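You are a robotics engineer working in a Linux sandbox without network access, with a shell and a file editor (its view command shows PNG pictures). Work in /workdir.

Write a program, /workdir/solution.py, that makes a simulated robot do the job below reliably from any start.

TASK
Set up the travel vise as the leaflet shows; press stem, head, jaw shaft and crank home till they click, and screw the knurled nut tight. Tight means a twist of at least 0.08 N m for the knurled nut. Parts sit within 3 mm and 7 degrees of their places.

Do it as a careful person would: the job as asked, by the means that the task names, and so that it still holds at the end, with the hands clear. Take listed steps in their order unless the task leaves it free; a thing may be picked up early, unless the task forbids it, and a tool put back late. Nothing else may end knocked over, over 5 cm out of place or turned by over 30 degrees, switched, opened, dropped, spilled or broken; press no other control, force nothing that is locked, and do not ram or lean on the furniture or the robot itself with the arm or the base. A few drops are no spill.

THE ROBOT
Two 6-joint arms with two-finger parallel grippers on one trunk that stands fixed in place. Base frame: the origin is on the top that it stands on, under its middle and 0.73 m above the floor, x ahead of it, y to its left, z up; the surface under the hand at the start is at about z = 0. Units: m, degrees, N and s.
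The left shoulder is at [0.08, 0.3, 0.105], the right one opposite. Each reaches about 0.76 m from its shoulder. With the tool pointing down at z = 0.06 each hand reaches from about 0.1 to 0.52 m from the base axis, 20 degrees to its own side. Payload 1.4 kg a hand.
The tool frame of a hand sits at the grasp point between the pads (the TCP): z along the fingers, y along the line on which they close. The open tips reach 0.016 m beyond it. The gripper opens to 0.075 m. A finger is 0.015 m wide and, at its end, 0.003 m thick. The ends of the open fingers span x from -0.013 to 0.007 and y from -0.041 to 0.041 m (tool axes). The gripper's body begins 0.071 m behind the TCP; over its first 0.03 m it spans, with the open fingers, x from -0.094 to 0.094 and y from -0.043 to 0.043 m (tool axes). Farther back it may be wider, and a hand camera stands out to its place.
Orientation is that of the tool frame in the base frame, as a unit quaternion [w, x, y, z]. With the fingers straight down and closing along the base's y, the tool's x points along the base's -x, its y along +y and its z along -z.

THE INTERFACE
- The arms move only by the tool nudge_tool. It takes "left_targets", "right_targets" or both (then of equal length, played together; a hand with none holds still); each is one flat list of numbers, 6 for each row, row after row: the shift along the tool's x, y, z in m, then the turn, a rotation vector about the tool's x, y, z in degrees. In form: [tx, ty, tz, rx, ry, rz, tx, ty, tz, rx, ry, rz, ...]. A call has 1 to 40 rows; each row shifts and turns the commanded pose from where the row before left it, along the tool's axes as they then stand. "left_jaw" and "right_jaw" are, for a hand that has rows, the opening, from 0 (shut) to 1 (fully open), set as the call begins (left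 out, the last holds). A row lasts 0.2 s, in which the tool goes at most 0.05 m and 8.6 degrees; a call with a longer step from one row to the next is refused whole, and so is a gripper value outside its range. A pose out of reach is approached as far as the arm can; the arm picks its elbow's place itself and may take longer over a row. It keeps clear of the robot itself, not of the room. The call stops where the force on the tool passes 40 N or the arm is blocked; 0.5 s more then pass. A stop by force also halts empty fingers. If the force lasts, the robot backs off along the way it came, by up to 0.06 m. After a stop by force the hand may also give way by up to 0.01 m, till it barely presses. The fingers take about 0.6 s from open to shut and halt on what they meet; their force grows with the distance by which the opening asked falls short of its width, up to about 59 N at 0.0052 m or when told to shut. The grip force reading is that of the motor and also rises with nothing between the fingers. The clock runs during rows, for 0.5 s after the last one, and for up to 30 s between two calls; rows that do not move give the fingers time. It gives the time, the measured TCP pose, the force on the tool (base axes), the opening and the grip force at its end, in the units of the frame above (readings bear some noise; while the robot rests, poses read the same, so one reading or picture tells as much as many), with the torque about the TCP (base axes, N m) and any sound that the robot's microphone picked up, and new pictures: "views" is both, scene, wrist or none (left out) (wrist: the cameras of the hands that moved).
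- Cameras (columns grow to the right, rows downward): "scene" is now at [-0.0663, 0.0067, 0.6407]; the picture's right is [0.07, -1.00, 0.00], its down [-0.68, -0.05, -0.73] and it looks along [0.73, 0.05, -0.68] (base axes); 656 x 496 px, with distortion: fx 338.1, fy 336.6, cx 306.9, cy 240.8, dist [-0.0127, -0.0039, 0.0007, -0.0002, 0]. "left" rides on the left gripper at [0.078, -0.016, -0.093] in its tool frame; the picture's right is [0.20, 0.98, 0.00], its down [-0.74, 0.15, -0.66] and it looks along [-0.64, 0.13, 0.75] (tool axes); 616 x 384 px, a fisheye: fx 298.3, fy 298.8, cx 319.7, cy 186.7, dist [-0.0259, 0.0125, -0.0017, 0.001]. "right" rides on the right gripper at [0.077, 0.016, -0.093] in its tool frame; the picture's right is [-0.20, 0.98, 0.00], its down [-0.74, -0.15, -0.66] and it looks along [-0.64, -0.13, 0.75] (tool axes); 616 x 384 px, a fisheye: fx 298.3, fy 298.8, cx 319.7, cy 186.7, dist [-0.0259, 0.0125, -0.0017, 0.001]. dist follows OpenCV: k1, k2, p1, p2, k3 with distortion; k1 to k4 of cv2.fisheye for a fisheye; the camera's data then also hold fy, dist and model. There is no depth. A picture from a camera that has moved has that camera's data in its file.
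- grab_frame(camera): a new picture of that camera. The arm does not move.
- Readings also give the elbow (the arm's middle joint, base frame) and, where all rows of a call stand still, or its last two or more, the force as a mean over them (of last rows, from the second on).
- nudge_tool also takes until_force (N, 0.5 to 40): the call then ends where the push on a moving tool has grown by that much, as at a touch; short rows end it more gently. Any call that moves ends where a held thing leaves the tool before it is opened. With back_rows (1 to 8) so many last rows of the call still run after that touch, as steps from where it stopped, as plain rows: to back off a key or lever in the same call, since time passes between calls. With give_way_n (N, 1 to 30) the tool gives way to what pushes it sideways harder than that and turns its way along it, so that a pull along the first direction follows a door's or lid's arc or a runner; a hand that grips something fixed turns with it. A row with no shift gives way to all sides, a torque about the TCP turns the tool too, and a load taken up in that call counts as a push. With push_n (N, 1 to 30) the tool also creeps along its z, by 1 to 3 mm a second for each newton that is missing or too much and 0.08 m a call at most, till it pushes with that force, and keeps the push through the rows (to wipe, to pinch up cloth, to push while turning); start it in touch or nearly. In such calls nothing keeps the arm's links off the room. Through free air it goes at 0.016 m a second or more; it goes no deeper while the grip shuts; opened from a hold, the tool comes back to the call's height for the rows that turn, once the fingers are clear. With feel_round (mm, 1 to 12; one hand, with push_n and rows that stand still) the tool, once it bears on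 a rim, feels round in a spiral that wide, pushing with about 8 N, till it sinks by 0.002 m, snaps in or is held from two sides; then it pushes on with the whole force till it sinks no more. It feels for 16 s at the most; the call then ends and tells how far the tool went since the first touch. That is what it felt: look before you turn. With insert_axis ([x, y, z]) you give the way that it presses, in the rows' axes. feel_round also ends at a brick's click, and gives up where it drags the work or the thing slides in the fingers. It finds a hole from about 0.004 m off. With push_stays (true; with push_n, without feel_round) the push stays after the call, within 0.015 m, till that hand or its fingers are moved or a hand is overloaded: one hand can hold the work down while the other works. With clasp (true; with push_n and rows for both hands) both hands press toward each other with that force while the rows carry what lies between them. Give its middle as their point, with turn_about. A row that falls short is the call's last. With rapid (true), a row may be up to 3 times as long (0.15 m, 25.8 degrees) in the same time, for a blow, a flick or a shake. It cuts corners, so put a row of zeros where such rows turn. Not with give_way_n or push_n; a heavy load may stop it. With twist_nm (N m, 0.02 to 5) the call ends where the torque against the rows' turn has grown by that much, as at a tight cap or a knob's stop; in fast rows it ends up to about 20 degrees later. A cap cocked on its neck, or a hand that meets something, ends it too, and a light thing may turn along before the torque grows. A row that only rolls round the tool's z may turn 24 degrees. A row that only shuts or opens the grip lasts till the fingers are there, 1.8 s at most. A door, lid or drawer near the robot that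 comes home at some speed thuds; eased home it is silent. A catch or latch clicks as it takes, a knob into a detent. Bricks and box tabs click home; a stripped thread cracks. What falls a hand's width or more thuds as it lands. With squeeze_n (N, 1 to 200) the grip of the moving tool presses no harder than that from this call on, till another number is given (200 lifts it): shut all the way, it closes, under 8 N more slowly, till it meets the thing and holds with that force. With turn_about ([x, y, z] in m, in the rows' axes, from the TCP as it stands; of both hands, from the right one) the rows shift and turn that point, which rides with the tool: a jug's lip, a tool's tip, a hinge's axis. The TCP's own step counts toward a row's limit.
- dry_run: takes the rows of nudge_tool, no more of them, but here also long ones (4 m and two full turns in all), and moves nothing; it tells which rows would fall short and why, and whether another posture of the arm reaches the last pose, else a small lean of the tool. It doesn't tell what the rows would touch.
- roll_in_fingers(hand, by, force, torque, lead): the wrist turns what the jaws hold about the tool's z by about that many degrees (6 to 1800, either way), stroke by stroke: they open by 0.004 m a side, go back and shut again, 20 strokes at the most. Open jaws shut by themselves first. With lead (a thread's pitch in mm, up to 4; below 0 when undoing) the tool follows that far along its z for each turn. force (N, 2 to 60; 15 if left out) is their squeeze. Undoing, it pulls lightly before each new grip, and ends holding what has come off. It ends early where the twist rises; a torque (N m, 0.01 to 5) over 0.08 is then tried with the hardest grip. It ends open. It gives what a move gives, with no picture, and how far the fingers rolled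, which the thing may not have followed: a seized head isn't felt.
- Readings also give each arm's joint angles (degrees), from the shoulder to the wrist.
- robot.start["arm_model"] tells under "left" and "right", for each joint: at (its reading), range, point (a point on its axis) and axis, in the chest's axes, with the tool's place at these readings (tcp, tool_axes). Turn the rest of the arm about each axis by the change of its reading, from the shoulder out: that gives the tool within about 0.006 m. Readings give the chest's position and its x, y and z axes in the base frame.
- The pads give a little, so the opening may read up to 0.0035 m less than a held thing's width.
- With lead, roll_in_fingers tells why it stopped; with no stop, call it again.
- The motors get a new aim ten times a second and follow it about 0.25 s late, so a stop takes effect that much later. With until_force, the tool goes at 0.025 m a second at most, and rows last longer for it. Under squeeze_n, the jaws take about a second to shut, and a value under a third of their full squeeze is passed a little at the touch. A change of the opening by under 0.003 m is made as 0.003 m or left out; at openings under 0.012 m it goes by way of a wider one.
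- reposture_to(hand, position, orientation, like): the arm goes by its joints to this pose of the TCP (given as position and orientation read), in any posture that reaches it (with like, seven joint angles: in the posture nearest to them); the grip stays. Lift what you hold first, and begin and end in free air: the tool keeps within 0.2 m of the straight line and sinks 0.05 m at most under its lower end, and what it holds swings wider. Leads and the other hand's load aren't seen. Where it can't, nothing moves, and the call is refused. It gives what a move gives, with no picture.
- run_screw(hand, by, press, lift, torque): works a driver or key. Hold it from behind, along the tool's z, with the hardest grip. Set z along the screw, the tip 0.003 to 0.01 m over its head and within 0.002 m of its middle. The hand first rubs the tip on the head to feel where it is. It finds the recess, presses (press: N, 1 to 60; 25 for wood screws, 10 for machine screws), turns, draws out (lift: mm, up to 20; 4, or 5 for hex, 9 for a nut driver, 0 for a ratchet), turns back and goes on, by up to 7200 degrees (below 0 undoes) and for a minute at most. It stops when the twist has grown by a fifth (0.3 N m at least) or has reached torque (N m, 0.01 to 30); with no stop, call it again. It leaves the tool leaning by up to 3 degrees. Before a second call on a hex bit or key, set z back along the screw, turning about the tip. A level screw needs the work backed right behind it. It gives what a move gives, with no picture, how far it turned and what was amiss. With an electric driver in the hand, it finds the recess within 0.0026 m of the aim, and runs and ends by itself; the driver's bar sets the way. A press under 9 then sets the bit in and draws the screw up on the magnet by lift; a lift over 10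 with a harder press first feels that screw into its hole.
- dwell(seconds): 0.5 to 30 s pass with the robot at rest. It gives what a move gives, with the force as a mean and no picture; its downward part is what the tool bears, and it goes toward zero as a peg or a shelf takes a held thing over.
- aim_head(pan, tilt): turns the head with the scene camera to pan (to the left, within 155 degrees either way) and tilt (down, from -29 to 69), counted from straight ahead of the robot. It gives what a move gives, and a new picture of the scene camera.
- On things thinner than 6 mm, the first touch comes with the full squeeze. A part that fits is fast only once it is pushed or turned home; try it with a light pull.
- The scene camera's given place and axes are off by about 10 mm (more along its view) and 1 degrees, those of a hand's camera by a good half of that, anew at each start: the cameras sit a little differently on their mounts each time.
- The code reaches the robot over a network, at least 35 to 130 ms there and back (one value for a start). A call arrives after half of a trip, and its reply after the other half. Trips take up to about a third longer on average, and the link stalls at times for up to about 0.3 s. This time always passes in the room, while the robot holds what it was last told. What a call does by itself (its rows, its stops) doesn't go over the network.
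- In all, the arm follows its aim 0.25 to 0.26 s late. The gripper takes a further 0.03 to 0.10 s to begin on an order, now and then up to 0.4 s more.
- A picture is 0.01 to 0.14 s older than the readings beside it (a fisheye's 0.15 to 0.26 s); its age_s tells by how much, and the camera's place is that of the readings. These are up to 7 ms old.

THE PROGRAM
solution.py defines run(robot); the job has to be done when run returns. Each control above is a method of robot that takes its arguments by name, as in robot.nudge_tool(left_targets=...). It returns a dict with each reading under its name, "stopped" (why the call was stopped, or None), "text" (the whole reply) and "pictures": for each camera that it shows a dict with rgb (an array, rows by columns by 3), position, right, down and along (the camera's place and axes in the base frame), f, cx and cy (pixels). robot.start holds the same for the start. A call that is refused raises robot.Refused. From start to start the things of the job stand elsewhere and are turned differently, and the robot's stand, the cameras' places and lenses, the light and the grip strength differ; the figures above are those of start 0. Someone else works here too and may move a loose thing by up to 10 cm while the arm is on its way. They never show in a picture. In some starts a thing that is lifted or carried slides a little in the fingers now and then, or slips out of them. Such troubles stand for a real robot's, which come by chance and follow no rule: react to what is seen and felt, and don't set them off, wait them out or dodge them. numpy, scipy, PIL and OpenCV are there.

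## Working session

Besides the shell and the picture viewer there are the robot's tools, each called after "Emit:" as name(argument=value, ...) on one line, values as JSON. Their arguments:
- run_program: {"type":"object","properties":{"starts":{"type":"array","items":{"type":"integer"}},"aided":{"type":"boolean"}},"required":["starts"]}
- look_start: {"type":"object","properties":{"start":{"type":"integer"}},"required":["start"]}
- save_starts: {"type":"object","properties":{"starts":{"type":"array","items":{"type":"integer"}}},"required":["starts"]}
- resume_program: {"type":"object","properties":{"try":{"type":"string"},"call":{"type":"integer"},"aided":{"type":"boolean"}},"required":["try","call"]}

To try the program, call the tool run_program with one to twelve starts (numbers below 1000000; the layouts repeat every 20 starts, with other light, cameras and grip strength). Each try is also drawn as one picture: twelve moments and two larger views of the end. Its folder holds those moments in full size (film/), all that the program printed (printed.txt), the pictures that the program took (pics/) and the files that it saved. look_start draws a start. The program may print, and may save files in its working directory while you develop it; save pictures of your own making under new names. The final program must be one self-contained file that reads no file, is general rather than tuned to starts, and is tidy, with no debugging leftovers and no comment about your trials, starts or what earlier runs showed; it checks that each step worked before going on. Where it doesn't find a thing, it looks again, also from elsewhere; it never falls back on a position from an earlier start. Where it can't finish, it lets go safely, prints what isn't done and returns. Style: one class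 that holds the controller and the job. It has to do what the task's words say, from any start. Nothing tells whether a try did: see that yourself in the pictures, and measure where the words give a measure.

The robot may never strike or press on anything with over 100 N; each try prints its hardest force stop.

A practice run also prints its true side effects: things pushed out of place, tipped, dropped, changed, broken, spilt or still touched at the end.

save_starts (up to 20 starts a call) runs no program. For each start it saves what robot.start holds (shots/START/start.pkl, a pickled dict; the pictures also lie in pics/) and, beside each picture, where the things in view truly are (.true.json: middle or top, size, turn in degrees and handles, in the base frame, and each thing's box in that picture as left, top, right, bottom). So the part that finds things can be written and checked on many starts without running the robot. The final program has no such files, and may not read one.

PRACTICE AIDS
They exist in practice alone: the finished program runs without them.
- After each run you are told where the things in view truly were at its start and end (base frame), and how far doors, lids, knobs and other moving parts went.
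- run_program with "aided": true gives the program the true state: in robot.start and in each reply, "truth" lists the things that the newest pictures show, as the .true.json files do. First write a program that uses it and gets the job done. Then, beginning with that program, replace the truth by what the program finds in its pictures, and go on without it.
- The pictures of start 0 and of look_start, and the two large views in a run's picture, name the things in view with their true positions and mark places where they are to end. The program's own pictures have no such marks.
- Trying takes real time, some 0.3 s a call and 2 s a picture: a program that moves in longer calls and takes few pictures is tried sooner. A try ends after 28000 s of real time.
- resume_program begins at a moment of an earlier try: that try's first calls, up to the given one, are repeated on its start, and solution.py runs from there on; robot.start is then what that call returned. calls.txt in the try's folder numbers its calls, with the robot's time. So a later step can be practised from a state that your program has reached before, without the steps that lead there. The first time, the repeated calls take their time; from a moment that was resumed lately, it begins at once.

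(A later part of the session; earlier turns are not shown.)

Emit:
run_program(starts=[100,101,112,113,114,115,116,117,118,119,121,141], aided=true)

```text
start 100: the program ran to its end; ended at 1236 s after 953 calls; force stops 0; side effects: none; picture: runs/062_start100/film.png
truly, at the start (base frame, m): vise pedestal middle [0.458, -0.019, 0.016], turned -177.0 degrees; brass sleeve middle [0.467, 0.079, 0.018], turned -114.0 degrees; bobbin rest middle [0.292, 0.137, 0.023], turned 70.0 degrees; sight screen middle [0.45, -0.23, 0.033], turned 129.0 degrees; square stem middle [0.485, 0.17, 0.06], turned -90.0 degrees; vise head middle [0.345, -0.186, 0.011], turned -93.0 degrees; jaw shaft middle [0.305, -0.03, 0.024], turned 90.0 degrees; rotary crank middle [0.421, 0.211, 0.008], turned 131.0 degrees; knurled nut middle [0.373, -0.12, 0.007], turned -169.0 degrees; sun gear middle [0.39, 0.315, 0.021], turned -80.0 degrees; crank knob middle [0.318, 0.312, 0.01], turned -90.0 degrees; planet gear middle [0.475, 0.325, 0.006], turned -67.0 degrees; planet gear middle [0.405, 0.39, 0.006], turned -44.0 degrees; crank arm middle [0.314, 0.397, 0.009], turned -102.0 degrees; planet gear middle [0.485, 0.405, 0.006], turned -90.0 degrees; pin cap middle [0.303, 0.49, 0.006], turned -90.0 degrees
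truly, at the end (base frame, m): vise pedestal middle [0.202, -0.091, 0.016], turned -74.0 degrees; brass sleeve middle [0.192, -0.057, 0.05], turned -164.0 degrees; bobbin rest middle [0.21, -0.118, 0.089], turned -74.0 degrees; sight screen middle [0.226, -0.106, 0.113], turned -74.0 degrees; vise head middle [0.192, -0.057, 0.129], turned -76.0 degrees; jaw shaft middle [0.2, -0.088, 0.134], turned 15.0 degrees; rotary crank middle [0.184, -0.025, 0.12], turned 23.0 degrees; knurled nut middle [0.192, -0.057, 0.151], turned 152.0 degrees; crank arm middle [0.314, 0.397, 0.009], turned -102.0 degrees; crank knob middle [0.318, 0.312, 0.01], turned -90.0 degrees; pin cap middle [0.303, 0.49, 0.006], turned -90.0 degrees; sun gear middle [0.39, 0.315, 0.021], turned -80.0 degrees; planet gear middle [0.405, 0.39, 0.006], turned -44.0 degrees; pin cap middle [0.299, 0.545, 0.006], turned -90.0 degrees; gear base middle [0.41, 0.54, 0.018], turned -90.0 degrees; planet gear middle [0.475, 0.325, 0.006], turned -67.0 degrees
the pedestal is in place
the stem is in place
the sleeve is in place
the rest is in place
the screen is in place
the head is in place
the shaft is in place
the crank is in place
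the nut is in place
the vise is set up

start 101: the program ran to its end; ended at 1643 s after 1260 calls; force stops 0; side effects: none; picture: runs/062_start101/film.png
truly, at the start (base frame, m): vise pedestal middle [0.139, -0.016, 0.016], turned -90.0 degrees; brass sleeve middle [0.205, 0.293, 0.018], turned 168.0 degrees; bobbin rest middle [0.212, -0.185, 0.023], turned -19.0 degrees; sight screen middle [0.335, -0.294, 0.033], turned -4.0 degrees; square stem middle [0.435, 0.22, 0.06], turned -90.0 degrees; vise head middle [0.399, -0.115, 0.011], turned -121.0 degrees; jaw shaft middle [0.255, 0.02, 0.024], turned 90.0 degrees; rotary crank middle [0.295, 0.127, 0.008], turned 48.0 degrees; knurled nut middle [0.254, -0.106, 0.007], turned -123.0 degrees; sun gear middle [0.34, 0.365, 0.021], turned -80.0 degrees; planet gear middle [0.425, 0.375, 0.006], turned -67.0 degrees; crank knob middle [0.268, 0.362, 0.01], turned -90.0 degrees; planet gear middle [0.355, 0.44, 0.006], turned -44.0 degrees; planet gear middle [0.435, 0.455, 0.006], turned -90.0 degrees; crank arm middle [0.264, 0.447, 0.009], turned -102.0 degrees; pin cap middle [0.253, 0.54, 0.006], turned -90.0 degrees
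truly, at the end (base frame, m): vise pedestal middle [0.18, -0.096, 0.016], turned -77.0 degrees; brass sleeve middle [0.172, -0.062, 0.05], turned -76.0 degrees; bobbin rest middle [0.189, -0.123, 0.089], turned -75.0 degrees; sight screen middle [0.205, -0.111, 0.113], turned -75.0 degrees; square stem middle [0.172, -0.062, 0.066], turned 15.0 degrees; vise head middle [0.172, -0.062, 0.129], turned -78.0 degrees; jaw shaft middle [0.179, -0.093, 0.134], turned 12.0 degrees; rotary crank middle [0.166, -0.029, 0.12], turned 30.0 degrees; knurled nut middle [0.172, -0.062, 0.151], turned 2.0 degrees; crank knob middle [0.268, 0.362, 0.01], turned -90.0 degrees; sun gear middle [0.34, 0.365, 0.021], turned -80.0 degrees; crank arm middle [0.264, 0.447, 0.009], turned -102.0 degrees; planet gear middle [0.355, 0.44, 0.006], turned -44.0 degrees; pin cap middle [0.253, 0.54, 0.006], turned -90.0 degrees; planet gear middle [0.425, 0.375, 0.006], turned -67.0 degrees; planet gear middle [0.435, 0.455, 0.006], turned -90.0 degrees
trouble: stopped in row 1 (left hand): the held thing left the tool; the commanded pose is now the measured one
the pedestal is in place
trouble: stopped in row 18 (left hand): the held thing left the tool; the commanded pose is now the measured one
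the stem is in place
the sleeve is in place
the rest is in place
the screen is in place
the head is in place
the shaft is in place
the crank is in place
the nut is in place
the vise is set up

start 112: the program ran to its end; ended at 2115 s after 1481 calls; force stops 0; side effects: none; picture: runs/062_start112/film.png
truly, at the start (base frame, m): vise pedestal middle [0.419, -0.216, 0.016], turned 138.0 degrees; brass sleeve middle [0.44, 0.035, 0.018], turned -139.0 degrees; bobbin rest middle [0.245, -0.36, 0.023], turned -105.0 degrees; sight screen middle [0.443, -0.441, 0.033], turned 156.0 degrees; square stem middle [0.485, -0.03, 0.06], turned -90.0 degrees; vise head middle [0.226, -0.173, 0.011], turned 175.0 degrees; jaw shaft middle [0.305, -0.23, 0.024], turned 90.0 degrees; rotary crank middle [0.252, -0.031, 0.008], turned 78.0 degrees; knurled nut middle [0.586, 0.026, 0.007], turned -75.0 degrees; gear base middle [0.41, 0.34, 0.018], turned -90.0 degrees; pin cap middle [0.303, 0.29, 0.006], turned -90.0 degrees; planet gear middle [0.405, 0.19, 0.006], turned -44.0 degrees; pin cap middle [0.299, 0.345, 0.006], turned -90.0 degrees; planet gear middle [0.485, 0.205, 0.006], turned -90.0 degrees; crank arm middle [0.314, 0.197, 0.009], turned -102.0 degrees; sun gear middle [0.39, 0.115, 0.021], turned -80.0 degrees
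truly, at the end (base frame, m): vise pedestal middle [0.188, -0.095, 0.016], turned -75.0 degrees; brass sleeve middle [0.179, -0.061, 0.05], turned -166.0 degrees; bobbin rest middle [0.195, -0.123, 0.089], turned -76.0 degrees; sight screen middle [0.211, -0.111, 0.113], turned -76.0 degrees; vise head middle [0.179, -0.061, 0.129], turned -78.0 degrees; jaw shaft middle [0.186, -0.092, 0.134], turned -167.0 degrees; rotary crank middle [0.172, -0.029, 0.12], turned 11.0 degrees; knurled nut middle [0.179, -0.061, 0.151], turned 170.0 degrees; pin cap middle [0.299, 0.345, 0.006], turned -90.0 degrees; pin cap middle [0.303, 0.29, 0.006], turned -90.0 degrees; planet carrier middle [0.328, 0.508, 0.004], turned -65.0 degrees; gear base middle [0.41, 0.34, 0.018], turned -90.0 degrees; crank arm middle [0.314, 0.197, 0.009], turned -102.0 degrees; planet gear middle [0.405, 0.19, 0.006], turned -44.0 degrees; ring gear middle [0.45, 0.53, 0.006], turned -76.0 degrees; crank knob middle [0.318, 0.112, 0.01], turned -90.0 degrees
trouble: stopped in row 4 (right hand): the held thing left the tool; the commanded pose is now the measured one
trouble: stopped in row 8 (right hand): the held thing left the tool; the commanded pose is now the measured one
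the pedestal is in place
the stem is in place
the sleeve is in place
trouble: stopped in row 5 (right hand): the held thing left the tool; the commanded pose is now the measured one
the rest is in place
the screen is in place
the head is in place
the shaft is in place
trouble: stopped in row 5 (right hand): the held thing left the tool; the commanded pose is now the measured one
trouble: stopped in row 39 (right hand): the held thing left the tool; the commanded pose is now the measured one
trouble: stopped in row 5 (right hand): the held thing left the tool; the commanded pose is now the measured one
the crank is in place
the nut is in place
the vise is set up

start 113: the program ran to its end; ended at 1583 s after 1202 calls; force stops 0; side effects: none; picture: runs/062_start113/film.png
truly, at the start (base frame, m): vise pedestal middle [0.128, -0.008, 0.016], turned 77.0 degrees; brass sleeve middle [0.303, -0.043, 0.018], turned -54.0 degrees; bobbin rest middle [0.378, -0.267, 0.023], turned -89.0 degrees; sight screen middle [0.403, -0.03, 0.033], turned -140.0 degrees; square stem middle [0.435, 0.22, 0.06], turned -90.0 degrees; vise head middle [0.331, 0.101, 0.011], turned -163.0 degrees; jaw shaft middle [0.255, 0.02, 0.024], turned 90.0 degrees; rotary crank middle [0.223, 0.193, 0.008], turned 39.0 degrees; knurled nut middle [0.16, 0.099, 0.007], turned -81.0 degrees; sun gear middle [0.34, 0.365, 0.021], turned -80.0 degrees; planet gear middle [0.425, 0.375, 0.006], turned -67.0 degrees; crank knob middle [0.268, 0.362, 0.01], turned -90.0 degrees; planet gear middle [0.355, 0.44, 0.006], turned -44.0 degrees; planet gear middle [0.435, 0.455, 0.006], turned -90.0 degrees; crank arm middle [0.264, 0.447, 0.009], turned -102.0 degrees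; pin cap middle [0.253, 0.54, 0.006], turned -90.0 degrees
truly, at the end (base frame, m): vise pedestal middle [0.202, -0.095, 0.016], turned -76.0 degrees; brass sleeve middle [0.194, -0.061, 0.05], turned -77.0 degrees; bobbin rest middle [0.209, -0.123, 0.089], turned -76.0 degrees; sight screen middle [0.226, -0.111, 0.113], turned -76.0 degrees; vise head middle [0.194, -0.061, 0.129], turned -78.0 degrees; jaw shaft middle [0.201, -0.092, 0.134], turned 79.0 degrees; rotary crank middle [0.187, -0.029, 0.12], turned 60.0 degrees; knurled nut middle [0.194, -0.062, 0.151], turned 98.0 degrees; crank knob middle [0.268, 0.362, 0.01], turned -90.0 degrees; crank arm middle [0.264, 0.447, 0.009], turned -102.0 degrees; sun gear middle [0.34, 0.365, 0.021], turned -80.0 degrees; planet gear middle [0.355, 0.44, 0.006], turned -44.0 degrees; pin cap middle [0.253, 0.54, 0.006], turned -90.0 degrees; planet gear middle [0.425, 0.375, 0.006], turned -67.0 degrees; pin cap middle [0.249, 0.595, 0.006], turned -90.0 degrees; planet gear middle [0.435, 0.455, 0.006], turned -90.0 degrees
the pedestal is in place
the stem is in place
the sleeve is in place
the rest is in place
the screen is in place
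the head is in place
the shaft is in place
the crank is in place
the nut is in place
the vise is set up

start 114: the program ran to its end; ended at 1447 s after 1050 calls; force stops 0; side effects: none; picture: runs/062_start114/film.png
truly, at the start (base frame, m): vise pedestal middle [0.448, -0.023, 0.016], turned -113.0 degrees; brass sleeve middle [0.405, 0.152, 0.018], turned 141.0 degrees; bobbin rest middle [0.222, -0.148, 0.023], turned -110.0 degrees; sight screen middle [0.448, -0.229, 0.033], turned -109.0 degrees; square stem middle [0.485, 0.17, 0.06], turned -90.0 degrees; vise head middle [0.293, 0.209, 0.011], turned 25.0 degrees; jaw shaft middle [0.305, -0.03, 0.024], turned 90.0 degrees; rotary crank middle [0.374, 0.207, 0.008], turned -165.0 degrees; knurled nut middle [0.172, -0.031, 0.007], turned -33.0 degrees; sun gear middle [0.39, 0.315, 0.021], turned -80.0 degrees; crank knob middle [0.318, 0.312, 0.01], turned -90.0 degrees; planet gear middle [0.475, 0.325, 0.006], turned -67.0 degrees; planet gear middle [0.405, 0.39, 0.006], turned -44.0 degrees; crank arm middle [0.314, 0.397, 0.009], turned -102.0 degrees; planet gear middle [0.485, 0.405, 0.006], turned -90.0 degrees; pin cap middle [0.303, 0.49, 0.006], turned -90.0 degrees
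truly, at the end (base frame, m): vise pedestal middle [0.195, -0.095, 0.016], turned -75.0 degrees; brass sleeve middle [0.186, -0.062, 0.05], turned 106.0 degrees; bobbin rest middle [0.203, -0.123, 0.089], turned -75.0 degrees; sight screen middle [0.22, -0.111, 0.113], turned -75.0 degrees; square stem middle [0.186, -0.062, 0.066], turned -165.0 degrees; vise head middle [0.186, -0.062, 0.129], turned -77.0 degrees; jaw shaft middle [0.193, -0.093, 0.134], turned 13.0 degrees; rotary crank middle [0.179, -0.03, 0.12], turned -162.0 degrees; knurled nut middle [0.186, -0.062, 0.151], turned 75.0 degrees; crank arm middle [0.314, 0.397, 0.009], turned -102.0 degrees; crank knob middle [0.318, 0.312, 0.01], turned -90.0 degrees; pin cap middle [0.303, 0.49, 0.006], turned -90.0 degrees; sun gear middle [0.39, 0.315, 0.021], turned -80.0 degrees; planet gear middle [0.405, 0.39, 0.006], turned -44.0 degrees; pin cap middle [0.299, 0.545, 0.006], turned -90.0 degrees; gear base middle [0.41, 0.54, 0.018], turned -90.0 degrees
the pedestal is in place
the stem is in place
the sleeve is in place
the rest is in place
the screen is in place
trouble: stopped in row 4 (right hand): the held thing left the tool; the commanded pose is now the measured one
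the head is in place
the shaft is in place
the crank is in place
the nut is in place
the vise is set up

start 115: the program ran to its end; ended at 1332 s after 1019 calls; force stops 0; side effects: none; picture: runs/062_start115/film.png
truly, at the start (base frame, m): vise pedestal middle [0.446, -0.103, 0.016], turned -96.0 degrees; brass sleeve middle [0.427, 0.056, 0.018], turned 149.0 degrees; bobbin rest middle [0.454, -0.46, 0.023], turned -14.0 degrees; sight screen middle [0.319, -0.324, 0.033], turned 177.0 degrees; square stem middle [0.485, 0.07, 0.06], turned -90.0 degrees; vise head middle [0.537, 0.161, 0.011], turned 172.0 degrees; jaw shaft middle [0.305, -0.13, 0.024], turned 90.0 degrees; rotary crank middle [0.312, 0.003, 0.008], turned 137.0 degrees; knurled nut middle [0.293, -0.235, 0.007], turned 69.0 degrees; planet gear middle [0.405, 0.29, 0.006], turned -44.0 degrees; sun gear middle [0.39, 0.215, 0.021], turned -80.0 degrees; crank arm middle [0.314, 0.297, 0.009], turned -102.0 degrees; planet gear middle [0.485, 0.305, 0.006], turned -90.0 degrees; planet gear middle [0.475, 0.225, 0.006], turned -67.0 degrees; crank knob middle [0.318, 0.212, 0.01], turned -90.0 degrees; pin cap middle [0.303, 0.39, 0.006], turned -90.0 degrees
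truly, at the end (base frame, m): vise pedestal middle [0.198, -0.098, 0.016], turned -80.0 degrees; brass sleeve middle [0.192, -0.064, 0.05], turned 100.0 degrees; bobbin rest middle [0.203, -0.127, 0.089], turned -80.0 degrees; sight screen middle [0.221, -0.116, 0.113], turned -80.0 degrees; vise head middle [0.192, -0.064, 0.129], turned -81.0 degrees; jaw shaft middle [0.197, -0.095, 0.134], turned 7.0 degrees; rotary crank middle [0.187, -0.031, 0.12], turned -78.0 degrees; knurled nut middle [0.192, -0.063, 0.151], turned 78.0 degrees; pin cap middle [0.303, 0.39, 0.006], turned -90.0 degrees; pin cap middle [0.299, 0.445, 0.006], turned -90.0 degrees; crank arm middle [0.314, 0.297, 0.009], turned -102.0 degrees; gear base middle [0.41, 0.44, 0.018], turned -90.0 degrees; planet gear middle [0.405, 0.29, 0.006], turned -44.0 degrees; crank knob middle [0.318, 0.212, 0.01], turned -90.0 degrees; sun gear middle [0.39, 0.215, 0.021], turned -80.0 degrees; planet carrier middle [0.328, 0.608, 0.004], turned -65.0 degrees
the pedestal is in place
the stem is in place
the sleeve is in place
the rest is in place
the screen is in place
trouble: stopped in row 5 (left hand): the held thing left the tool; the commanded pose is now the measured one
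trouble: stopped in row 8 (left hand): the held thing left the tool; the commanded pose is now the measured one
the head is in place
the shaft is in place
the crank is in place
the nut is in place
the vise is set up

start 116: the program ran to its end; ended at 1263 s after 963 calls; force stops 0; side effects: none; picture: runs/062_start116/film.png
truly, at the start (base frame, m): vise pedestal middle [0.377, 0.035, 0.016], turned 9.0 degrees; brass sleeve middle [0.39, 0.148, 0.018], turned -37.0 degrees; bobbin rest middle [0.239, -0.158, 0.023], turned -28.0 degrees; sight screen middle [0.455, -0.286, 0.033], turned -3.0 degrees; square stem middle [0.435, 0.22, 0.06], turned -90.0 degrees; vise head middle [0.307, 0.179, 0.011], turned -124.0 degrees; jaw shaft middle [0.255, 0.02, 0.024], turned 90.0 degrees; rotary crank middle [0.181, 0.038, 0.008], turned 157.0 degrees; knurled nut middle [0.417, -0.156, 0.007], turned -146.0 degrees; sun gear middle [0.34, 0.365, 0.021], turned -80.0 degrees; planet gear middle [0.425, 0.375, 0.006], turned -67.0 degrees; crank knob middle [0.268, 0.362, 0.01], turned -90.0 degrees; planet gear middle [0.355, 0.44, 0.006], turned -44.0 degrees; planet gear middle [0.435, 0.455, 0.006], turned -90.0 degrees; crank arm middle [0.264, 0.447, 0.009], turned -102.0 degrees; pin cap middle [0.253, 0.54, 0.006], turned -90.0 degrees
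truly, at the end (base frame, m): vise pedestal middle [0.19, -0.091, 0.016], turned -75.0 degrees; brass sleeve middle [0.18, -0.058, 0.05], turned -76.0 degrees; bobbin rest middle [0.198, -0.119, 0.089], turned -75.0 degrees; sight screen middle [0.214, -0.107, 0.113], turned -75.0 degrees; vise head middle [0.18, -0.058, 0.129], turned -77.0 degrees; jaw shaft middle [0.187, -0.089, 0.134], turned 13.0 degrees; rotary crank middle [0.173, -0.025, 0.12], turned 22.0 degrees; knurled nut middle [0.18, -0.058, 0.151], turned 171.0 degrees; crank knob middle [0.268, 0.362, 0.01], turned -90.0 degrees; crank arm middle [0.264, 0.447, 0.009], turned -102.0 degrees; sun gear middle [0.34, 0.365, 0.021], turned -80.0 degrees; planet gear middle [0.355, 0.44, 0.006], turned -44.0 degrees; pin cap middle [0.253, 0.54, 0.006], turned -90.0 degrees; planet gear middle [0.425, 0.375, 0.006], turned -67.0 degrees; planet gear middle [0.435, 0.455, 0.006], turned -90.0 degrees; pin cap middle [0.249, 0.595, 0.006], turned -90.0 degrees
the pedestal is in place
the stem is in place
the sleeve is in place
the rest is in place
the screen is in place
the head is in place
the shaft is in place
the crank is in place
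the nut is in place
the vise is set up

start 117: the program ran to its end; ended at 1759 s after 1275 calls; force stops 0; side effects: none; picture: runs/062_start117/film.png
truly, at the start (base frame, m): vise pedestal middle [0.421, -0.026, 0.016], turned -101.0 degrees; brass sleeve middle [0.469, -0.151, 0.018], turned 152.0 degrees; bobbin rest middle [0.243, -0.192, 0.023], turned -8.0 degrees; sight screen middle [0.423, -0.267, 0.033], turned 52.0 degrees; square stem middle [0.485, 0.17, 0.06], turned -90.0 degrees; vise head middle [0.518, -0.068, 0.011], turned -84.0 degrees; jaw shaft middle [0.305, -0.03, 0.024], turned 90.0 degrees; rotary crank middle [0.227, 0.027, 0.008], turned 155.0 degrees; knurled nut middle [0.182, -0.027, 0.007], turned -71.0 degrees; sun gear middle [0.39, 0.315, 0.021], turned -80.0 degrees; crank knob middle [0.318, 0.312, 0.01], turned -90.0 degrees; planet gear middle [0.475, 0.325, 0.006], turned -67.0 degrees; planet gear middle [0.405, 0.39, 0.006], turned -44.0 degrees; crank arm middle [0.314, 0.397, 0.009], turned -102.0 degrees; planet gear middle [0.485, 0.405, 0.006], turned -90.0 degrees; pin cap middle [0.303, 0.49, 0.006], turned -90.0 degrees
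truly, at the end (base frame, m): vise pedestal middle [0.192, -0.091, 0.016], turned -76.0 degrees; brass sleeve middle [0.184, -0.057, 0.05], turned -165.0 degrees; bobbin rest middle [0.199, -0.119, 0.089], turned -76.0 degrees; sight screen middle [0.216, -0.107, 0.113], turned -76.0 degrees; square stem middle [0.184, -0.057, 0.066], turned -166.0 degrees; vise head middle [0.184, -0.057, 0.129], turned -78.0 degrees; jaw shaft middle [0.191, -0.088, 0.134], turned 12.0 degrees; rotary crank middle [0.177, -0.025, 0.12], turned 10.0 degrees; knurled nut middle [0.184, -0.057, 0.151], turned 91.0 degrees; crank arm middle [0.314, 0.397, 0.009], turned -102.0 degrees; crank knob middle [0.318, 0.312, 0.01], turned -90.0 degrees; pin cap middle [0.303, 0.49, 0.006], turned -90.0 degrees; sun gear middle [0.39, 0.315, 0.021], turned -80.0 degrees; planet gear middle [0.405, 0.39, 0.006], turned -44.0 degrees; pin cap middle [0.299, 0.545, 0.006], turned -90.0 degrees; gear base middle [0.41, 0.54, 0.018], turned -90.0 degrees
the pedestal is in place
the stem is in place
the sleeve is in place
the rest is in place
the screen is in place
trouble: stopped in row 18 (right hand): the held thing left the tool; the commanded pose is now the measured one
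trouble: stopped in row 5 (right hand): the held thing left the tool; the commanded pose is now the measured one
the head is in place
the shaft is in place
trouble: stopped in row 6 (left hand): the held thing left the tool; the commanded pose is now the measured one
the crank is in place
trouble: stopped in row 6 (right hand): the held thing left the tool; the commanded pose is now the measured one
the nut is in place
the vise is set up

start 118: the program ran to its end; ended at 1699 s after 1196 calls; force stops 0; side effects: none; picture: runs/062_start118/film.png
truly, at the start (base frame, m): vise pedestal middle [0.438, -0.356, 0.016], turned -107.0 degrees; brass sleeve middle [0.361, -0.09, 0.018], turned -112.0 degrees; bobbin rest middle [0.195, -0.435, 0.023], turned -97.0 degrees; sight screen middle [0.415, -0.551, 0.033], turned -178.0 degrees; square stem middle [0.485, -0.13, 0.06], turned -90.0 degrees; vise head middle [0.395, -0.148, 0.011], turned 163.0 degrees; jaw shaft middle [0.305, -0.33, 0.024], turned 90.0 degrees; rotary crank middle [0.317, -0.215, 0.008], turned -39.0 degrees; knurled nut middle [0.47, -0.206, 0.007], turned -112.0 degrees; gear base middle [0.41, 0.24, 0.018], turned -90.0 degrees; pin cap middle [0.299, 0.245, 0.006], turned -90.0 degrees; planet carrier middle [0.328, 0.408, 0.004], turned -65.0 degrees; pin cap middle [0.303, 0.19, 0.006], turned -90.0 degrees; ring gear middle [0.45, 0.43, 0.006], turned -76.0 degrees; planet gear middle [0.405, 0.09, 0.006], turned -44.0 degrees; planet gear middle [0.485, 0.105, 0.006], turned -90.0 degrees
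truly, at the end (base frame, m): vise pedestal middle [0.197, -0.094, 0.016], turned -77.0 degrees; brass sleeve middle [0.189, -0.06, 0.05], turned -77.0 degrees; bobbin rest middle [0.204, -0.123, 0.089], turned -77.0 degrees; sight screen middle [0.221, -0.111, 0.113], turned -77.0 degrees; vise head middle [0.189, -0.06, 0.129], turned -78.0 degrees; jaw shaft middle [0.196, -0.091, 0.134], turned -168.0 degrees; rotary crank middle [0.183, -0.028, 0.12], turned 10.0 degrees; knurled nut middle [0.189, -0.06, 0.151], turned 112.0 degrees; planet carrier middle [0.328, 0.408, 0.004], turned -65.0 degrees; pin cap middle [0.299, 0.245, 0.006], turned -90.0 degrees; pin cap middle [0.303, 0.19, 0.006], turned -90.0 degrees; gear base middle [0.404, 0.252, 0.018], turned -92.0 degrees; ring gear middle [0.45, 0.43, 0.006], turned -76.0 degrees; crank arm middle [0.314, 0.097, 0.009], turned -102.0 degrees; travel vise leaflet middle [0.63, -0.367, 0.133], turned -90.0 degrees; planet gear middle [0.405, 0.09, 0.006], turned -44.0 degrees
trouble: stopped in row 4 (right hand): the held thing left the tool; the commanded pose is now the measured one
the pedestal is in place
the stem is in place
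the sleeve is in place
the rest is in place
the screen is in place
the head is in place
trouble: stopped in row 6 (right hand): the held thing left the tool; the commanded pose is now the measured one
the shaft is in place
the crank is in place
trouble: stopped in row 6 (right hand): the held thing left the tool; the commanded pose is now the measured one
the nut is in place
the vise is set up

start 119: the program ran to its end; ended at 1346 s after 1045 calls; force stops 0; side effects: none; picture: runs/062_start119/film.png
truly, at the start (base frame, m): vise pedestal middle [0.333, 0.21, 0.016], turned -17.0 degrees; brass sleeve middle [0.474, 0.162, 0.018], turned 68.0 degrees; bobbin rest middle [0.235, -0.132, 0.023], turned 14.0 degrees; sight screen middle [0.428, -0.136, 0.033], turned 3.0 degrees; square stem middle [0.485, 0.22, 0.06], turned -90.0 degrees; vise head middle [0.568, 0.297, 0.011], turned -27.0 degrees; jaw shaft middle [0.305, 0.02, 0.024], turned 90.0 degrees; rotary crank middle [0.484, 0.319, 0.008], turned 168.0 degrees; knurled nut middle [0.353, -0.003, 0.007], turned 36.0 degrees; sun gear middle [0.39, 0.365, 0.021], turned -80.0 degrees; crank knob middle [0.318, 0.362, 0.01], turned -90.0 degrees; planet gear middle [0.475, 0.375, 0.006], turned -67.0 degrees; planet gear middle [0.405, 0.44, 0.006], turned -44.0 degrees; crank arm middle [0.314, 0.447, 0.009], turned -102.0 degrees; planet gear middle [0.485, 0.455, 0.006], turned -90.0 degrees; pin cap middle [0.303, 0.54, 0.006], turned -90.0 degrees
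truly, at the end (base frame, m): vise pedestal middle [0.194, -0.095, 0.016], turned -73.0 degrees; brass sleeve middle [0.184, -0.061, 0.05], turned 18.0 degrees; bobbin rest middle [0.202, -0.122, 0.089], turned -73.0 degrees; sight screen middle [0.218, -0.11, 0.113], turned -73.0 degrees; vise head middle [0.183, -0.061, 0.129], turned -75.0 degrees; jaw shaft middle [0.191, -0.092, 0.134], turned 15.0 degrees; rotary crank middle [0.175, -0.029, 0.12], turned -138.0 degrees; knurled nut middle [0.183, -0.061, 0.151], turned -10.0 degrees; crank knob middle [0.318, 0.362, 0.01], turned -90.0 degrees; crank arm middle [0.314, 0.447, 0.009], turned -102.0 degrees; sun gear middle [0.39, 0.365, 0.021], turned -80.0 degrees; pin cap middle [0.303, 0.54, 0.006], turned -90.0 degrees; planet gear middle [0.405, 0.44, 0.006], turned -44.0 degrees; pin cap middle [0.299, 0.595, 0.006], turned -90.0 degrees; planet gear middle [0.475, 0.375, 0.006], turned -67.0 degrees; planet gear middle [0.485, 0.455, 0.006], turned -90.0 degrees
the pedestal is in place
the stem is in place
the sleeve is in place
the rest is in place
the screen is in place
the head is in place
the shaft is in place
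trouble: stopped in row 5 (left hand): the held thing left the tool; the commanded pose is now the measured one
the crank is in place
the nut is in place
the vise is set up

start 121: the program ran to its end; ended at 1401 s after 1101 calls; force stops 0; side effects: none; picture: runs/062_start121/film.png
truly, at the start (base frame, m): vise pedestal middle [0.139, -0.016, 0.016], turned -90.0 degrees; brass sleeve middle [0.205, 0.293, 0.018], turned 168.0 degrees; bobbin rest middle [0.212, -0.185, 0.023], turned -19.0 degrees; sight screen middle [0.335, -0.294, 0.033], turned -4.0 degrees; square stem middle [0.435, 0.22, 0.06], turned -90.0 degrees; vise head middle [0.399, -0.115, 0.011], turned -121.0 degrees; jaw shaft middle [0.255, 0.02, 0.024], turned 90.0 degrees; rotary crank middle [0.295, 0.127, 0.008], turned 48.0 degrees; knurled nut middle [0.254, -0.106, 0.007], turned -123.0 degrees; sun gear middle [0.34, 0.365, 0.021], turned -80.0 degrees; planet gear middle [0.425, 0.375, 0.006], turned -67.0 degrees; crank knob middle [0.268, 0.362, 0.01], turned -90.0 degrees; planet gear middle [0.355, 0.44, 0.006], turned -44.0 degrees; planet gear middle [0.435, 0.455, 0.006], turned -90.0 degrees; crank arm middle [0.264, 0.447, 0.009], turned -102.0 degrees; pin cap middle [0.253, 0.54, 0.006], turned -90.0 degrees
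truly, at the end (base frame, m): vise pedestal middle [0.183, -0.091, 0.016], turned -74.0 degrees; brass sleeve middle [0.173, -0.057, 0.05], turned -164.0 degrees; bobbin rest middle [0.192, -0.118, 0.089], turned -73.0 degrees; sight screen middle [0.208, -0.106, 0.113], turned -73.0 degrees; square stem middle [0.173, -0.057, 0.066], turned -163.0 degrees; vise head middle [0.173, -0.057, 0.129], turned -75.0 degrees; jaw shaft middle [0.182, -0.088, 0.134], turned 16.0 degrees; rotary crank middle [0.165, -0.026, 0.12], turned 32.0 degrees; knurled nut middle [0.173, -0.058, 0.151], turned -73.0 degrees; crank knob middle [0.268, 0.362, 0.01], turned -90.0 degrees; sun gear middle [0.34, 0.365, 0.021], turned -80.0 degrees; crank arm middle [0.264, 0.447, 0.009], turned -102.0 degrees; planet gear middle [0.355, 0.44, 0.006], turned -44.0 degrees; pin cap middle [0.253, 0.54, 0.006], turned -90.0 degrees; planet gear middle [0.425, 0.375, 0.006], turned -67.0 degrees; planet gear middle [0.435, 0.455, 0.006], turned -90.0 degrees
the pedestal is in place
the stem is in place
the sleeve is in place
the rest is in place
the screen is in place
the head is in place
the shaft is in place
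the crank is in place
the nut is in place
the vise is set up

start 141: the program ran to its end; ended at 1487 s after 1208 calls; force stops 0; side effects: none; picture: runs/062_start141/film.png
truly, at the start (base frame, m): vise pedestal middle [0.139, -0.016, 0.016], turned -90.0 degrees; brass sleeve middle [0.205, 0.293, 0.018], turned 168.0 degrees; bobbin rest middle [0.212, -0.185, 0.023], turned -19.0 degrees; sight screen middle [0.335, -0.294, 0.033], turned -4.0 degrees; square stem middle [0.435, 0.22, 0.06], turned -90.0 degrees; vise head middle [0.399, -0.115, 0.011], turned -121.0 degrees; jaw shaft middle [0.255, 0.02, 0.024], turned 90.0 degrees; rotary crank middle [0.295, 0.127, 0.008], turned 48.0 degrees; knurled nut middle [0.254, -0.106, 0.007], turned -123.0 degrees; sun gear middle [0.34, 0.365, 0.021], turned -80.0 degrees; planet gear middle [0.425, 0.375, 0.006], turned -67.0 degrees; crank knob middle [0.268, 0.362, 0.01], turned -90.0 degrees; planet gear middle [0.355, 0.44, 0.006], turned -44.0 degrees; planet gear middle [0.435, 0.455, 0.006], turned -90.0 degrees; crank arm middle [0.264, 0.447, 0.009], turned -102.0 degrees; pin cap middle [0.253, 0.54, 0.006], turned -90.0 degrees
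truly, at the end (base frame, m): vise pedestal middle [0.17, -0.06, 0.016], turned -72.0 degrees; brass sleeve middle [0.159, -0.026, 0.05], turned 16.0 degrees; bobbin rest middle [0.179, -0.087, 0.089], turned -73.0 degrees; sight screen middle [0.194, -0.074, 0.113], turned -73.0 degrees; vise head middle [0.159, -0.026, 0.129], turned -75.0 degrees; jaw shaft middle [0.167, -0.057, 0.134], turned 15.0 degrees; rotary crank middle [0.152, 0.006, 0.12], turned 24.0 degrees; knurled nut middle [0.159, -0.027, 0.151], turned -121.0 degrees; crank knob middle [0.268, 0.362, 0.01], turned -90.0 degrees; crank arm middle [0.264, 0.447, 0.009], turned -102.0 degrees; sun gear middle [0.34, 0.365, 0.021], turned -80.0 degrees; planet gear middle [0.355, 0.44, 0.006], turned -44.0 degrees; pin cap middle [0.253, 0.54, 0.006], turned -90.0 degrees; planet gear middle [0.425, 0.375, 0.006], turned -67.0 degrees; planet gear middle [0.435, 0.455, 0.006], turned -90.0 degrees; pin cap middle [0.249, 0.595, 0.006], turned -90.0 degrees
the pedestal is in place
the stem is in place
the sleeve is in place
the rest is in place
the screen is in place
the head is in place
the shaft is in place
the crank is in place
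the nut is in place
the vise is set up
```

```bash
cd /workdir && ls && wc -l src/*.py && python dev/sum.py 062 | head -150
```

```text
__pycache__
dev
pics
runs
shots
solution.py
src
src_047
src_050
src_052
src_054
src_061
start0
v
   184 src/a_geom.py
    87 src/b_models.py
   260 src/c_vision.py
    60 src/d_arm.py
   147 src/e_find.py
   144 src/f_grips.py
   533 src/g_class.py
   211 src/h_plan.py
   605 src/i_act.py
   100 src/j_job.py
     4 src/z_run.py
  2335 total
062_start100 R =set_pe(34); L seek 6N [T0.9] =stem(75); L [T-1.9] =sleeve(69); L [T-0.8] =rest(64); R [T1.5] =screen(63); R> L> L seek 18N [T-0.3] =head(162); R high256 16N [T-0.1] =shaft(104); L> L 18N [T1.0] =crank(126); R high232 threadT screw 112 steps  3 6 1 3 26 29 20 -1 [T0.1] =nut(253) 
062_start101 L>
   !! 22 stopped in row 1 (left hand): the held thing left the tool drive < follow < follow < travel < put < fetch < set_pedestal
    R> L> R =set_pe(123); L
   !! 140 stopped in row 18 (left hand): the held thing left the tool drive < follow < follow < travel < insert < insert < mount
    L> L> R seek [T4.1] R 14N [T-0.3] =stem(237); L high207 [T-0.4] =sleeve(78); R~ high201 seek [T-0.7] =rest(85); R [T0.0] =screen(57); L> L high218 seek 20N [T-0.5] =head(138); R high268 seek 16N~ [T0.3] =shaft(118); R> L seek 18N [T1.8] =crank(145); R threadT screw 112 steps  7 3 4 7 30 25 21 -2 [T0.0] =nut(276) 
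062_start112 L> R>
   !! 51 stopped in row 4 (right hand): the held thing left the tool drive < follow < follow < travel < put < fetch < set_pedestal
    R
   !! 86 stopped in row 8 (right hand): the held thing left the tool drive < glide < pick < fetch < set_pedestal
    R =set_pe(121); R [T1.4] L 20N [T-0.5] =stem(107); L [T-1.3] =sleeve(91); R high200
   !! 339 stopped in row 5 (right hand): the held thing left the tool drive < follow < follow < travel < insert < insert < mount
    R L~ [T-0.9] =rest(121); R [T1.9] =screen(60); L> R seek 16N [T-0.3] =head(99); R 16N~ [T0.3] =shaft(99); ? NONE
   !! 722 stopped in row 5 (right hand): the held thing left the tool drive < follow < follow < set_down < haul < fetch < mount
    perchT NONE NONE NONE NONE
   !! 848 stopped in row 39 (right hand): the held thing left the tool drive < follow < follow < set_down < haul < fetch < mount
    NONE NONE NONE
   !! 929 stopped in row 5 (right hand): the held thing left the tool drive < glide < haul < fetch < mount
    NONE NONE R> L 18N [T0.3] =crank(461); L> R threadT screw 111 steps  5 5 6 4 12 15 14 -9 [T0.3] =nut(319) 
062_start113 L> L> R =set_pe(80); L L seek seek 18N [T0.5] =stem(154); R high205 seek [T-0.4] =sleeve(96); R [T0.0] =rest(53); R [T1.0] =screen(64); L> L seek 18N [T-0.6] =head(115); L> L> R 18N [T-0.5] =shaft(162); R> L seek 14N [T-0.2] =crank(161); R L seek threadT screw 112 steps  2 7 3 3 13 23 21 -8 [T0.2] =nut(314) 
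062_start114 R> L> L =set_pe(106); L [T1.7] L 20N [T0.3] =stem(86); L high212 [T-2.3] =sleeve(72); R high201 [T-0.3] =rest(57); R seek [T1.0] =screen(63); L> R>
   !! 436 stopped in row 4 (right hand): the held thing left the tool drive < follow < follow < travel < put < fetch < mount
    R> R high218 20N [T-1.1] =head(156); R 16N [T-0.6] =shaft(106); L> L 18N [T1.3] =crank(130); R threadT screw 112 steps 6 5 5 10 25 21 23 -4 [T-0.1] =nut(271) 
062_start115 R =set_pe(33); L seek [T0.4] L 22N [T-1.1] =stem(126); L high211 seek [T-1.3] =sleeve(73); R seek [T-0.3] =rest(60); R high200 seek [T0.9] =screen(75); L> L> L
   !! 453 stopped in row 5 (left hand): the held thing left the tool drive < glide < pick < fetch < mount
   
   !! in recover 455 stopped in row 8 (left hand): the held thing left the tool drive < follow < follow < set_down < recover
    R 20N [T-0.8] =head(162); R high258 16N [T0.0] =shaft(99); L> L seek 14N [T2.4] =crank(138); R high205 threadT screw 111 steps  4 4 3 6 18 19 15 -6 [T-0.1] =nut(250) 
062_start116 L> L> R? R =set_pe(114); L 20N [T-0.1] =stem(69); L high210 seek [T-0.6] =sleeve(102); L [T-1.1] =rest(61); R [T0.9] =screen(63); L> L seek 18N [T-0.2] =head(105); R seek 16N [T0.3] =shaft(108); L 18N [T1.7] =crank(99); R high223 threadT screw 111 steps  3 8 1 5 12 19 26 -4 [T0.0] =nut(239) 
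062_start117 R> L> L> R =set_pe(141); L 20N [T0.7] =stem(77); R [T-0.5] =sleeve(88); L [T-0.6] =rest(61); R> L high201 [T-0.0] =screen(87); R>
   !! 473 stopped in row 18 (right hand): the held thing left the tool drive < follow < follow < travel < put < fetch < mount
    R>
   !! 495 stopped in row 5 (right hand): the held thing left the tool drive < follow < follow < travel < put < fetch < mount
    R> L> L high218 seek 18N [T-0.1] =head(211); R 16N~ [T-0.2] =shaft(115); L
   !! 797 stopped in row 6 (left hand): the held thing left the tool drive < glide < pick < fetch < mount
    L 18N [T2.7] =crank(119); R
   !! 915 stopped in row 6 (right hand): the held thing left the tool drive < follow < follow < travel < insert < insert < mount
    L> L> R seek threadT screw 111 steps  2 6 6 6 15 19 23 -9 [T0.1] =nut(373) 
062_start118 ? =overvi(2); ???? R> R
   !! 73 stopped in row 4 (right hand): the held thing left the tool drive < follow < follow < travel < put < set_pedestal
    R =set_pe(108); R 14N [T-0.2] =stem(58); R [T-0.6] =sleeve(75); NONE R [T-0.6] =rest(97); R [T1.1] =screen(56); R> L>~ L 18N [T-1.6] =head(134); R
   !! 548 stopped in row 6 (right hand): the held thing left the tool drive < glide < pick < fetch < mount
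   ??????? perchT NONE perchF R high218 seek 16N~ [T0.1] =shaft(196); L 18N [T1.1] =crank(102); R
   !! 848 stopped in row 6 (right hand): the held thing left the tool drive < follow < follow < travel < insert < insert < mount
    R> R> R threadT screw 111 steps  7 1 5 6 13 20 17 -5 [T0.2] =nut(367) 
062_start119 R> L L =set_pe(71); L high201 18N [T0.6] =stem(79); L high210 [T-0.1] =sleeve(78); L [T-1.4] =rest(57); R [T0.4] =screen(67); NONE L> R> R high211 seek 20N [T-0.6] =head(160); R 18N [T0.3] =shaft(125); L> L
   !! 684 stopped in row 5 (left hand): the held thing left the tool drive < follow < follow < travel < insert < insert < mount
    L high251 16N [T-0.4] =crank(147); R threadT screw 111 steps  4 3 5 5 16 27 14 -7 [T0.7] =nut(258) 
062_start121 R> R> L> R =set_pe(112); L 20N [T-0.1] =stem(79); L [T-0.7] =sleeve(112); L seek [T-1.2] =rest(72); R [T0.5] =screen(57); L> L high218 seek 18N [T-0.0] =head(140); R 18N~ [T0.0] =shaft(108); R> L seek 22N [T1.5] =crank(151); R high207 seek threadT screw 111 steps 6  8  5 10 15 15 -10 [T0.2] =nut(267) 
062_start141 R> R> L> R =set_pe(112); L seek seek [T2.6] L 16N [T-0.5] =stem(173); L high213 seek [T-1.8] =sleeve(121); L seek [T-0.7] =rest(60); R high225 [T0.4] =screen(57); L> L high219 seek 18N [T-0.5] =head(128); R 18N [T-0.1] =shaft(114); R> L 18N [T-0.4] =crank(133); L high232 seek threadT screw 115 steps  4 4 6 6 13 21 23 -5 [T0.2] =nut(307) 
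```

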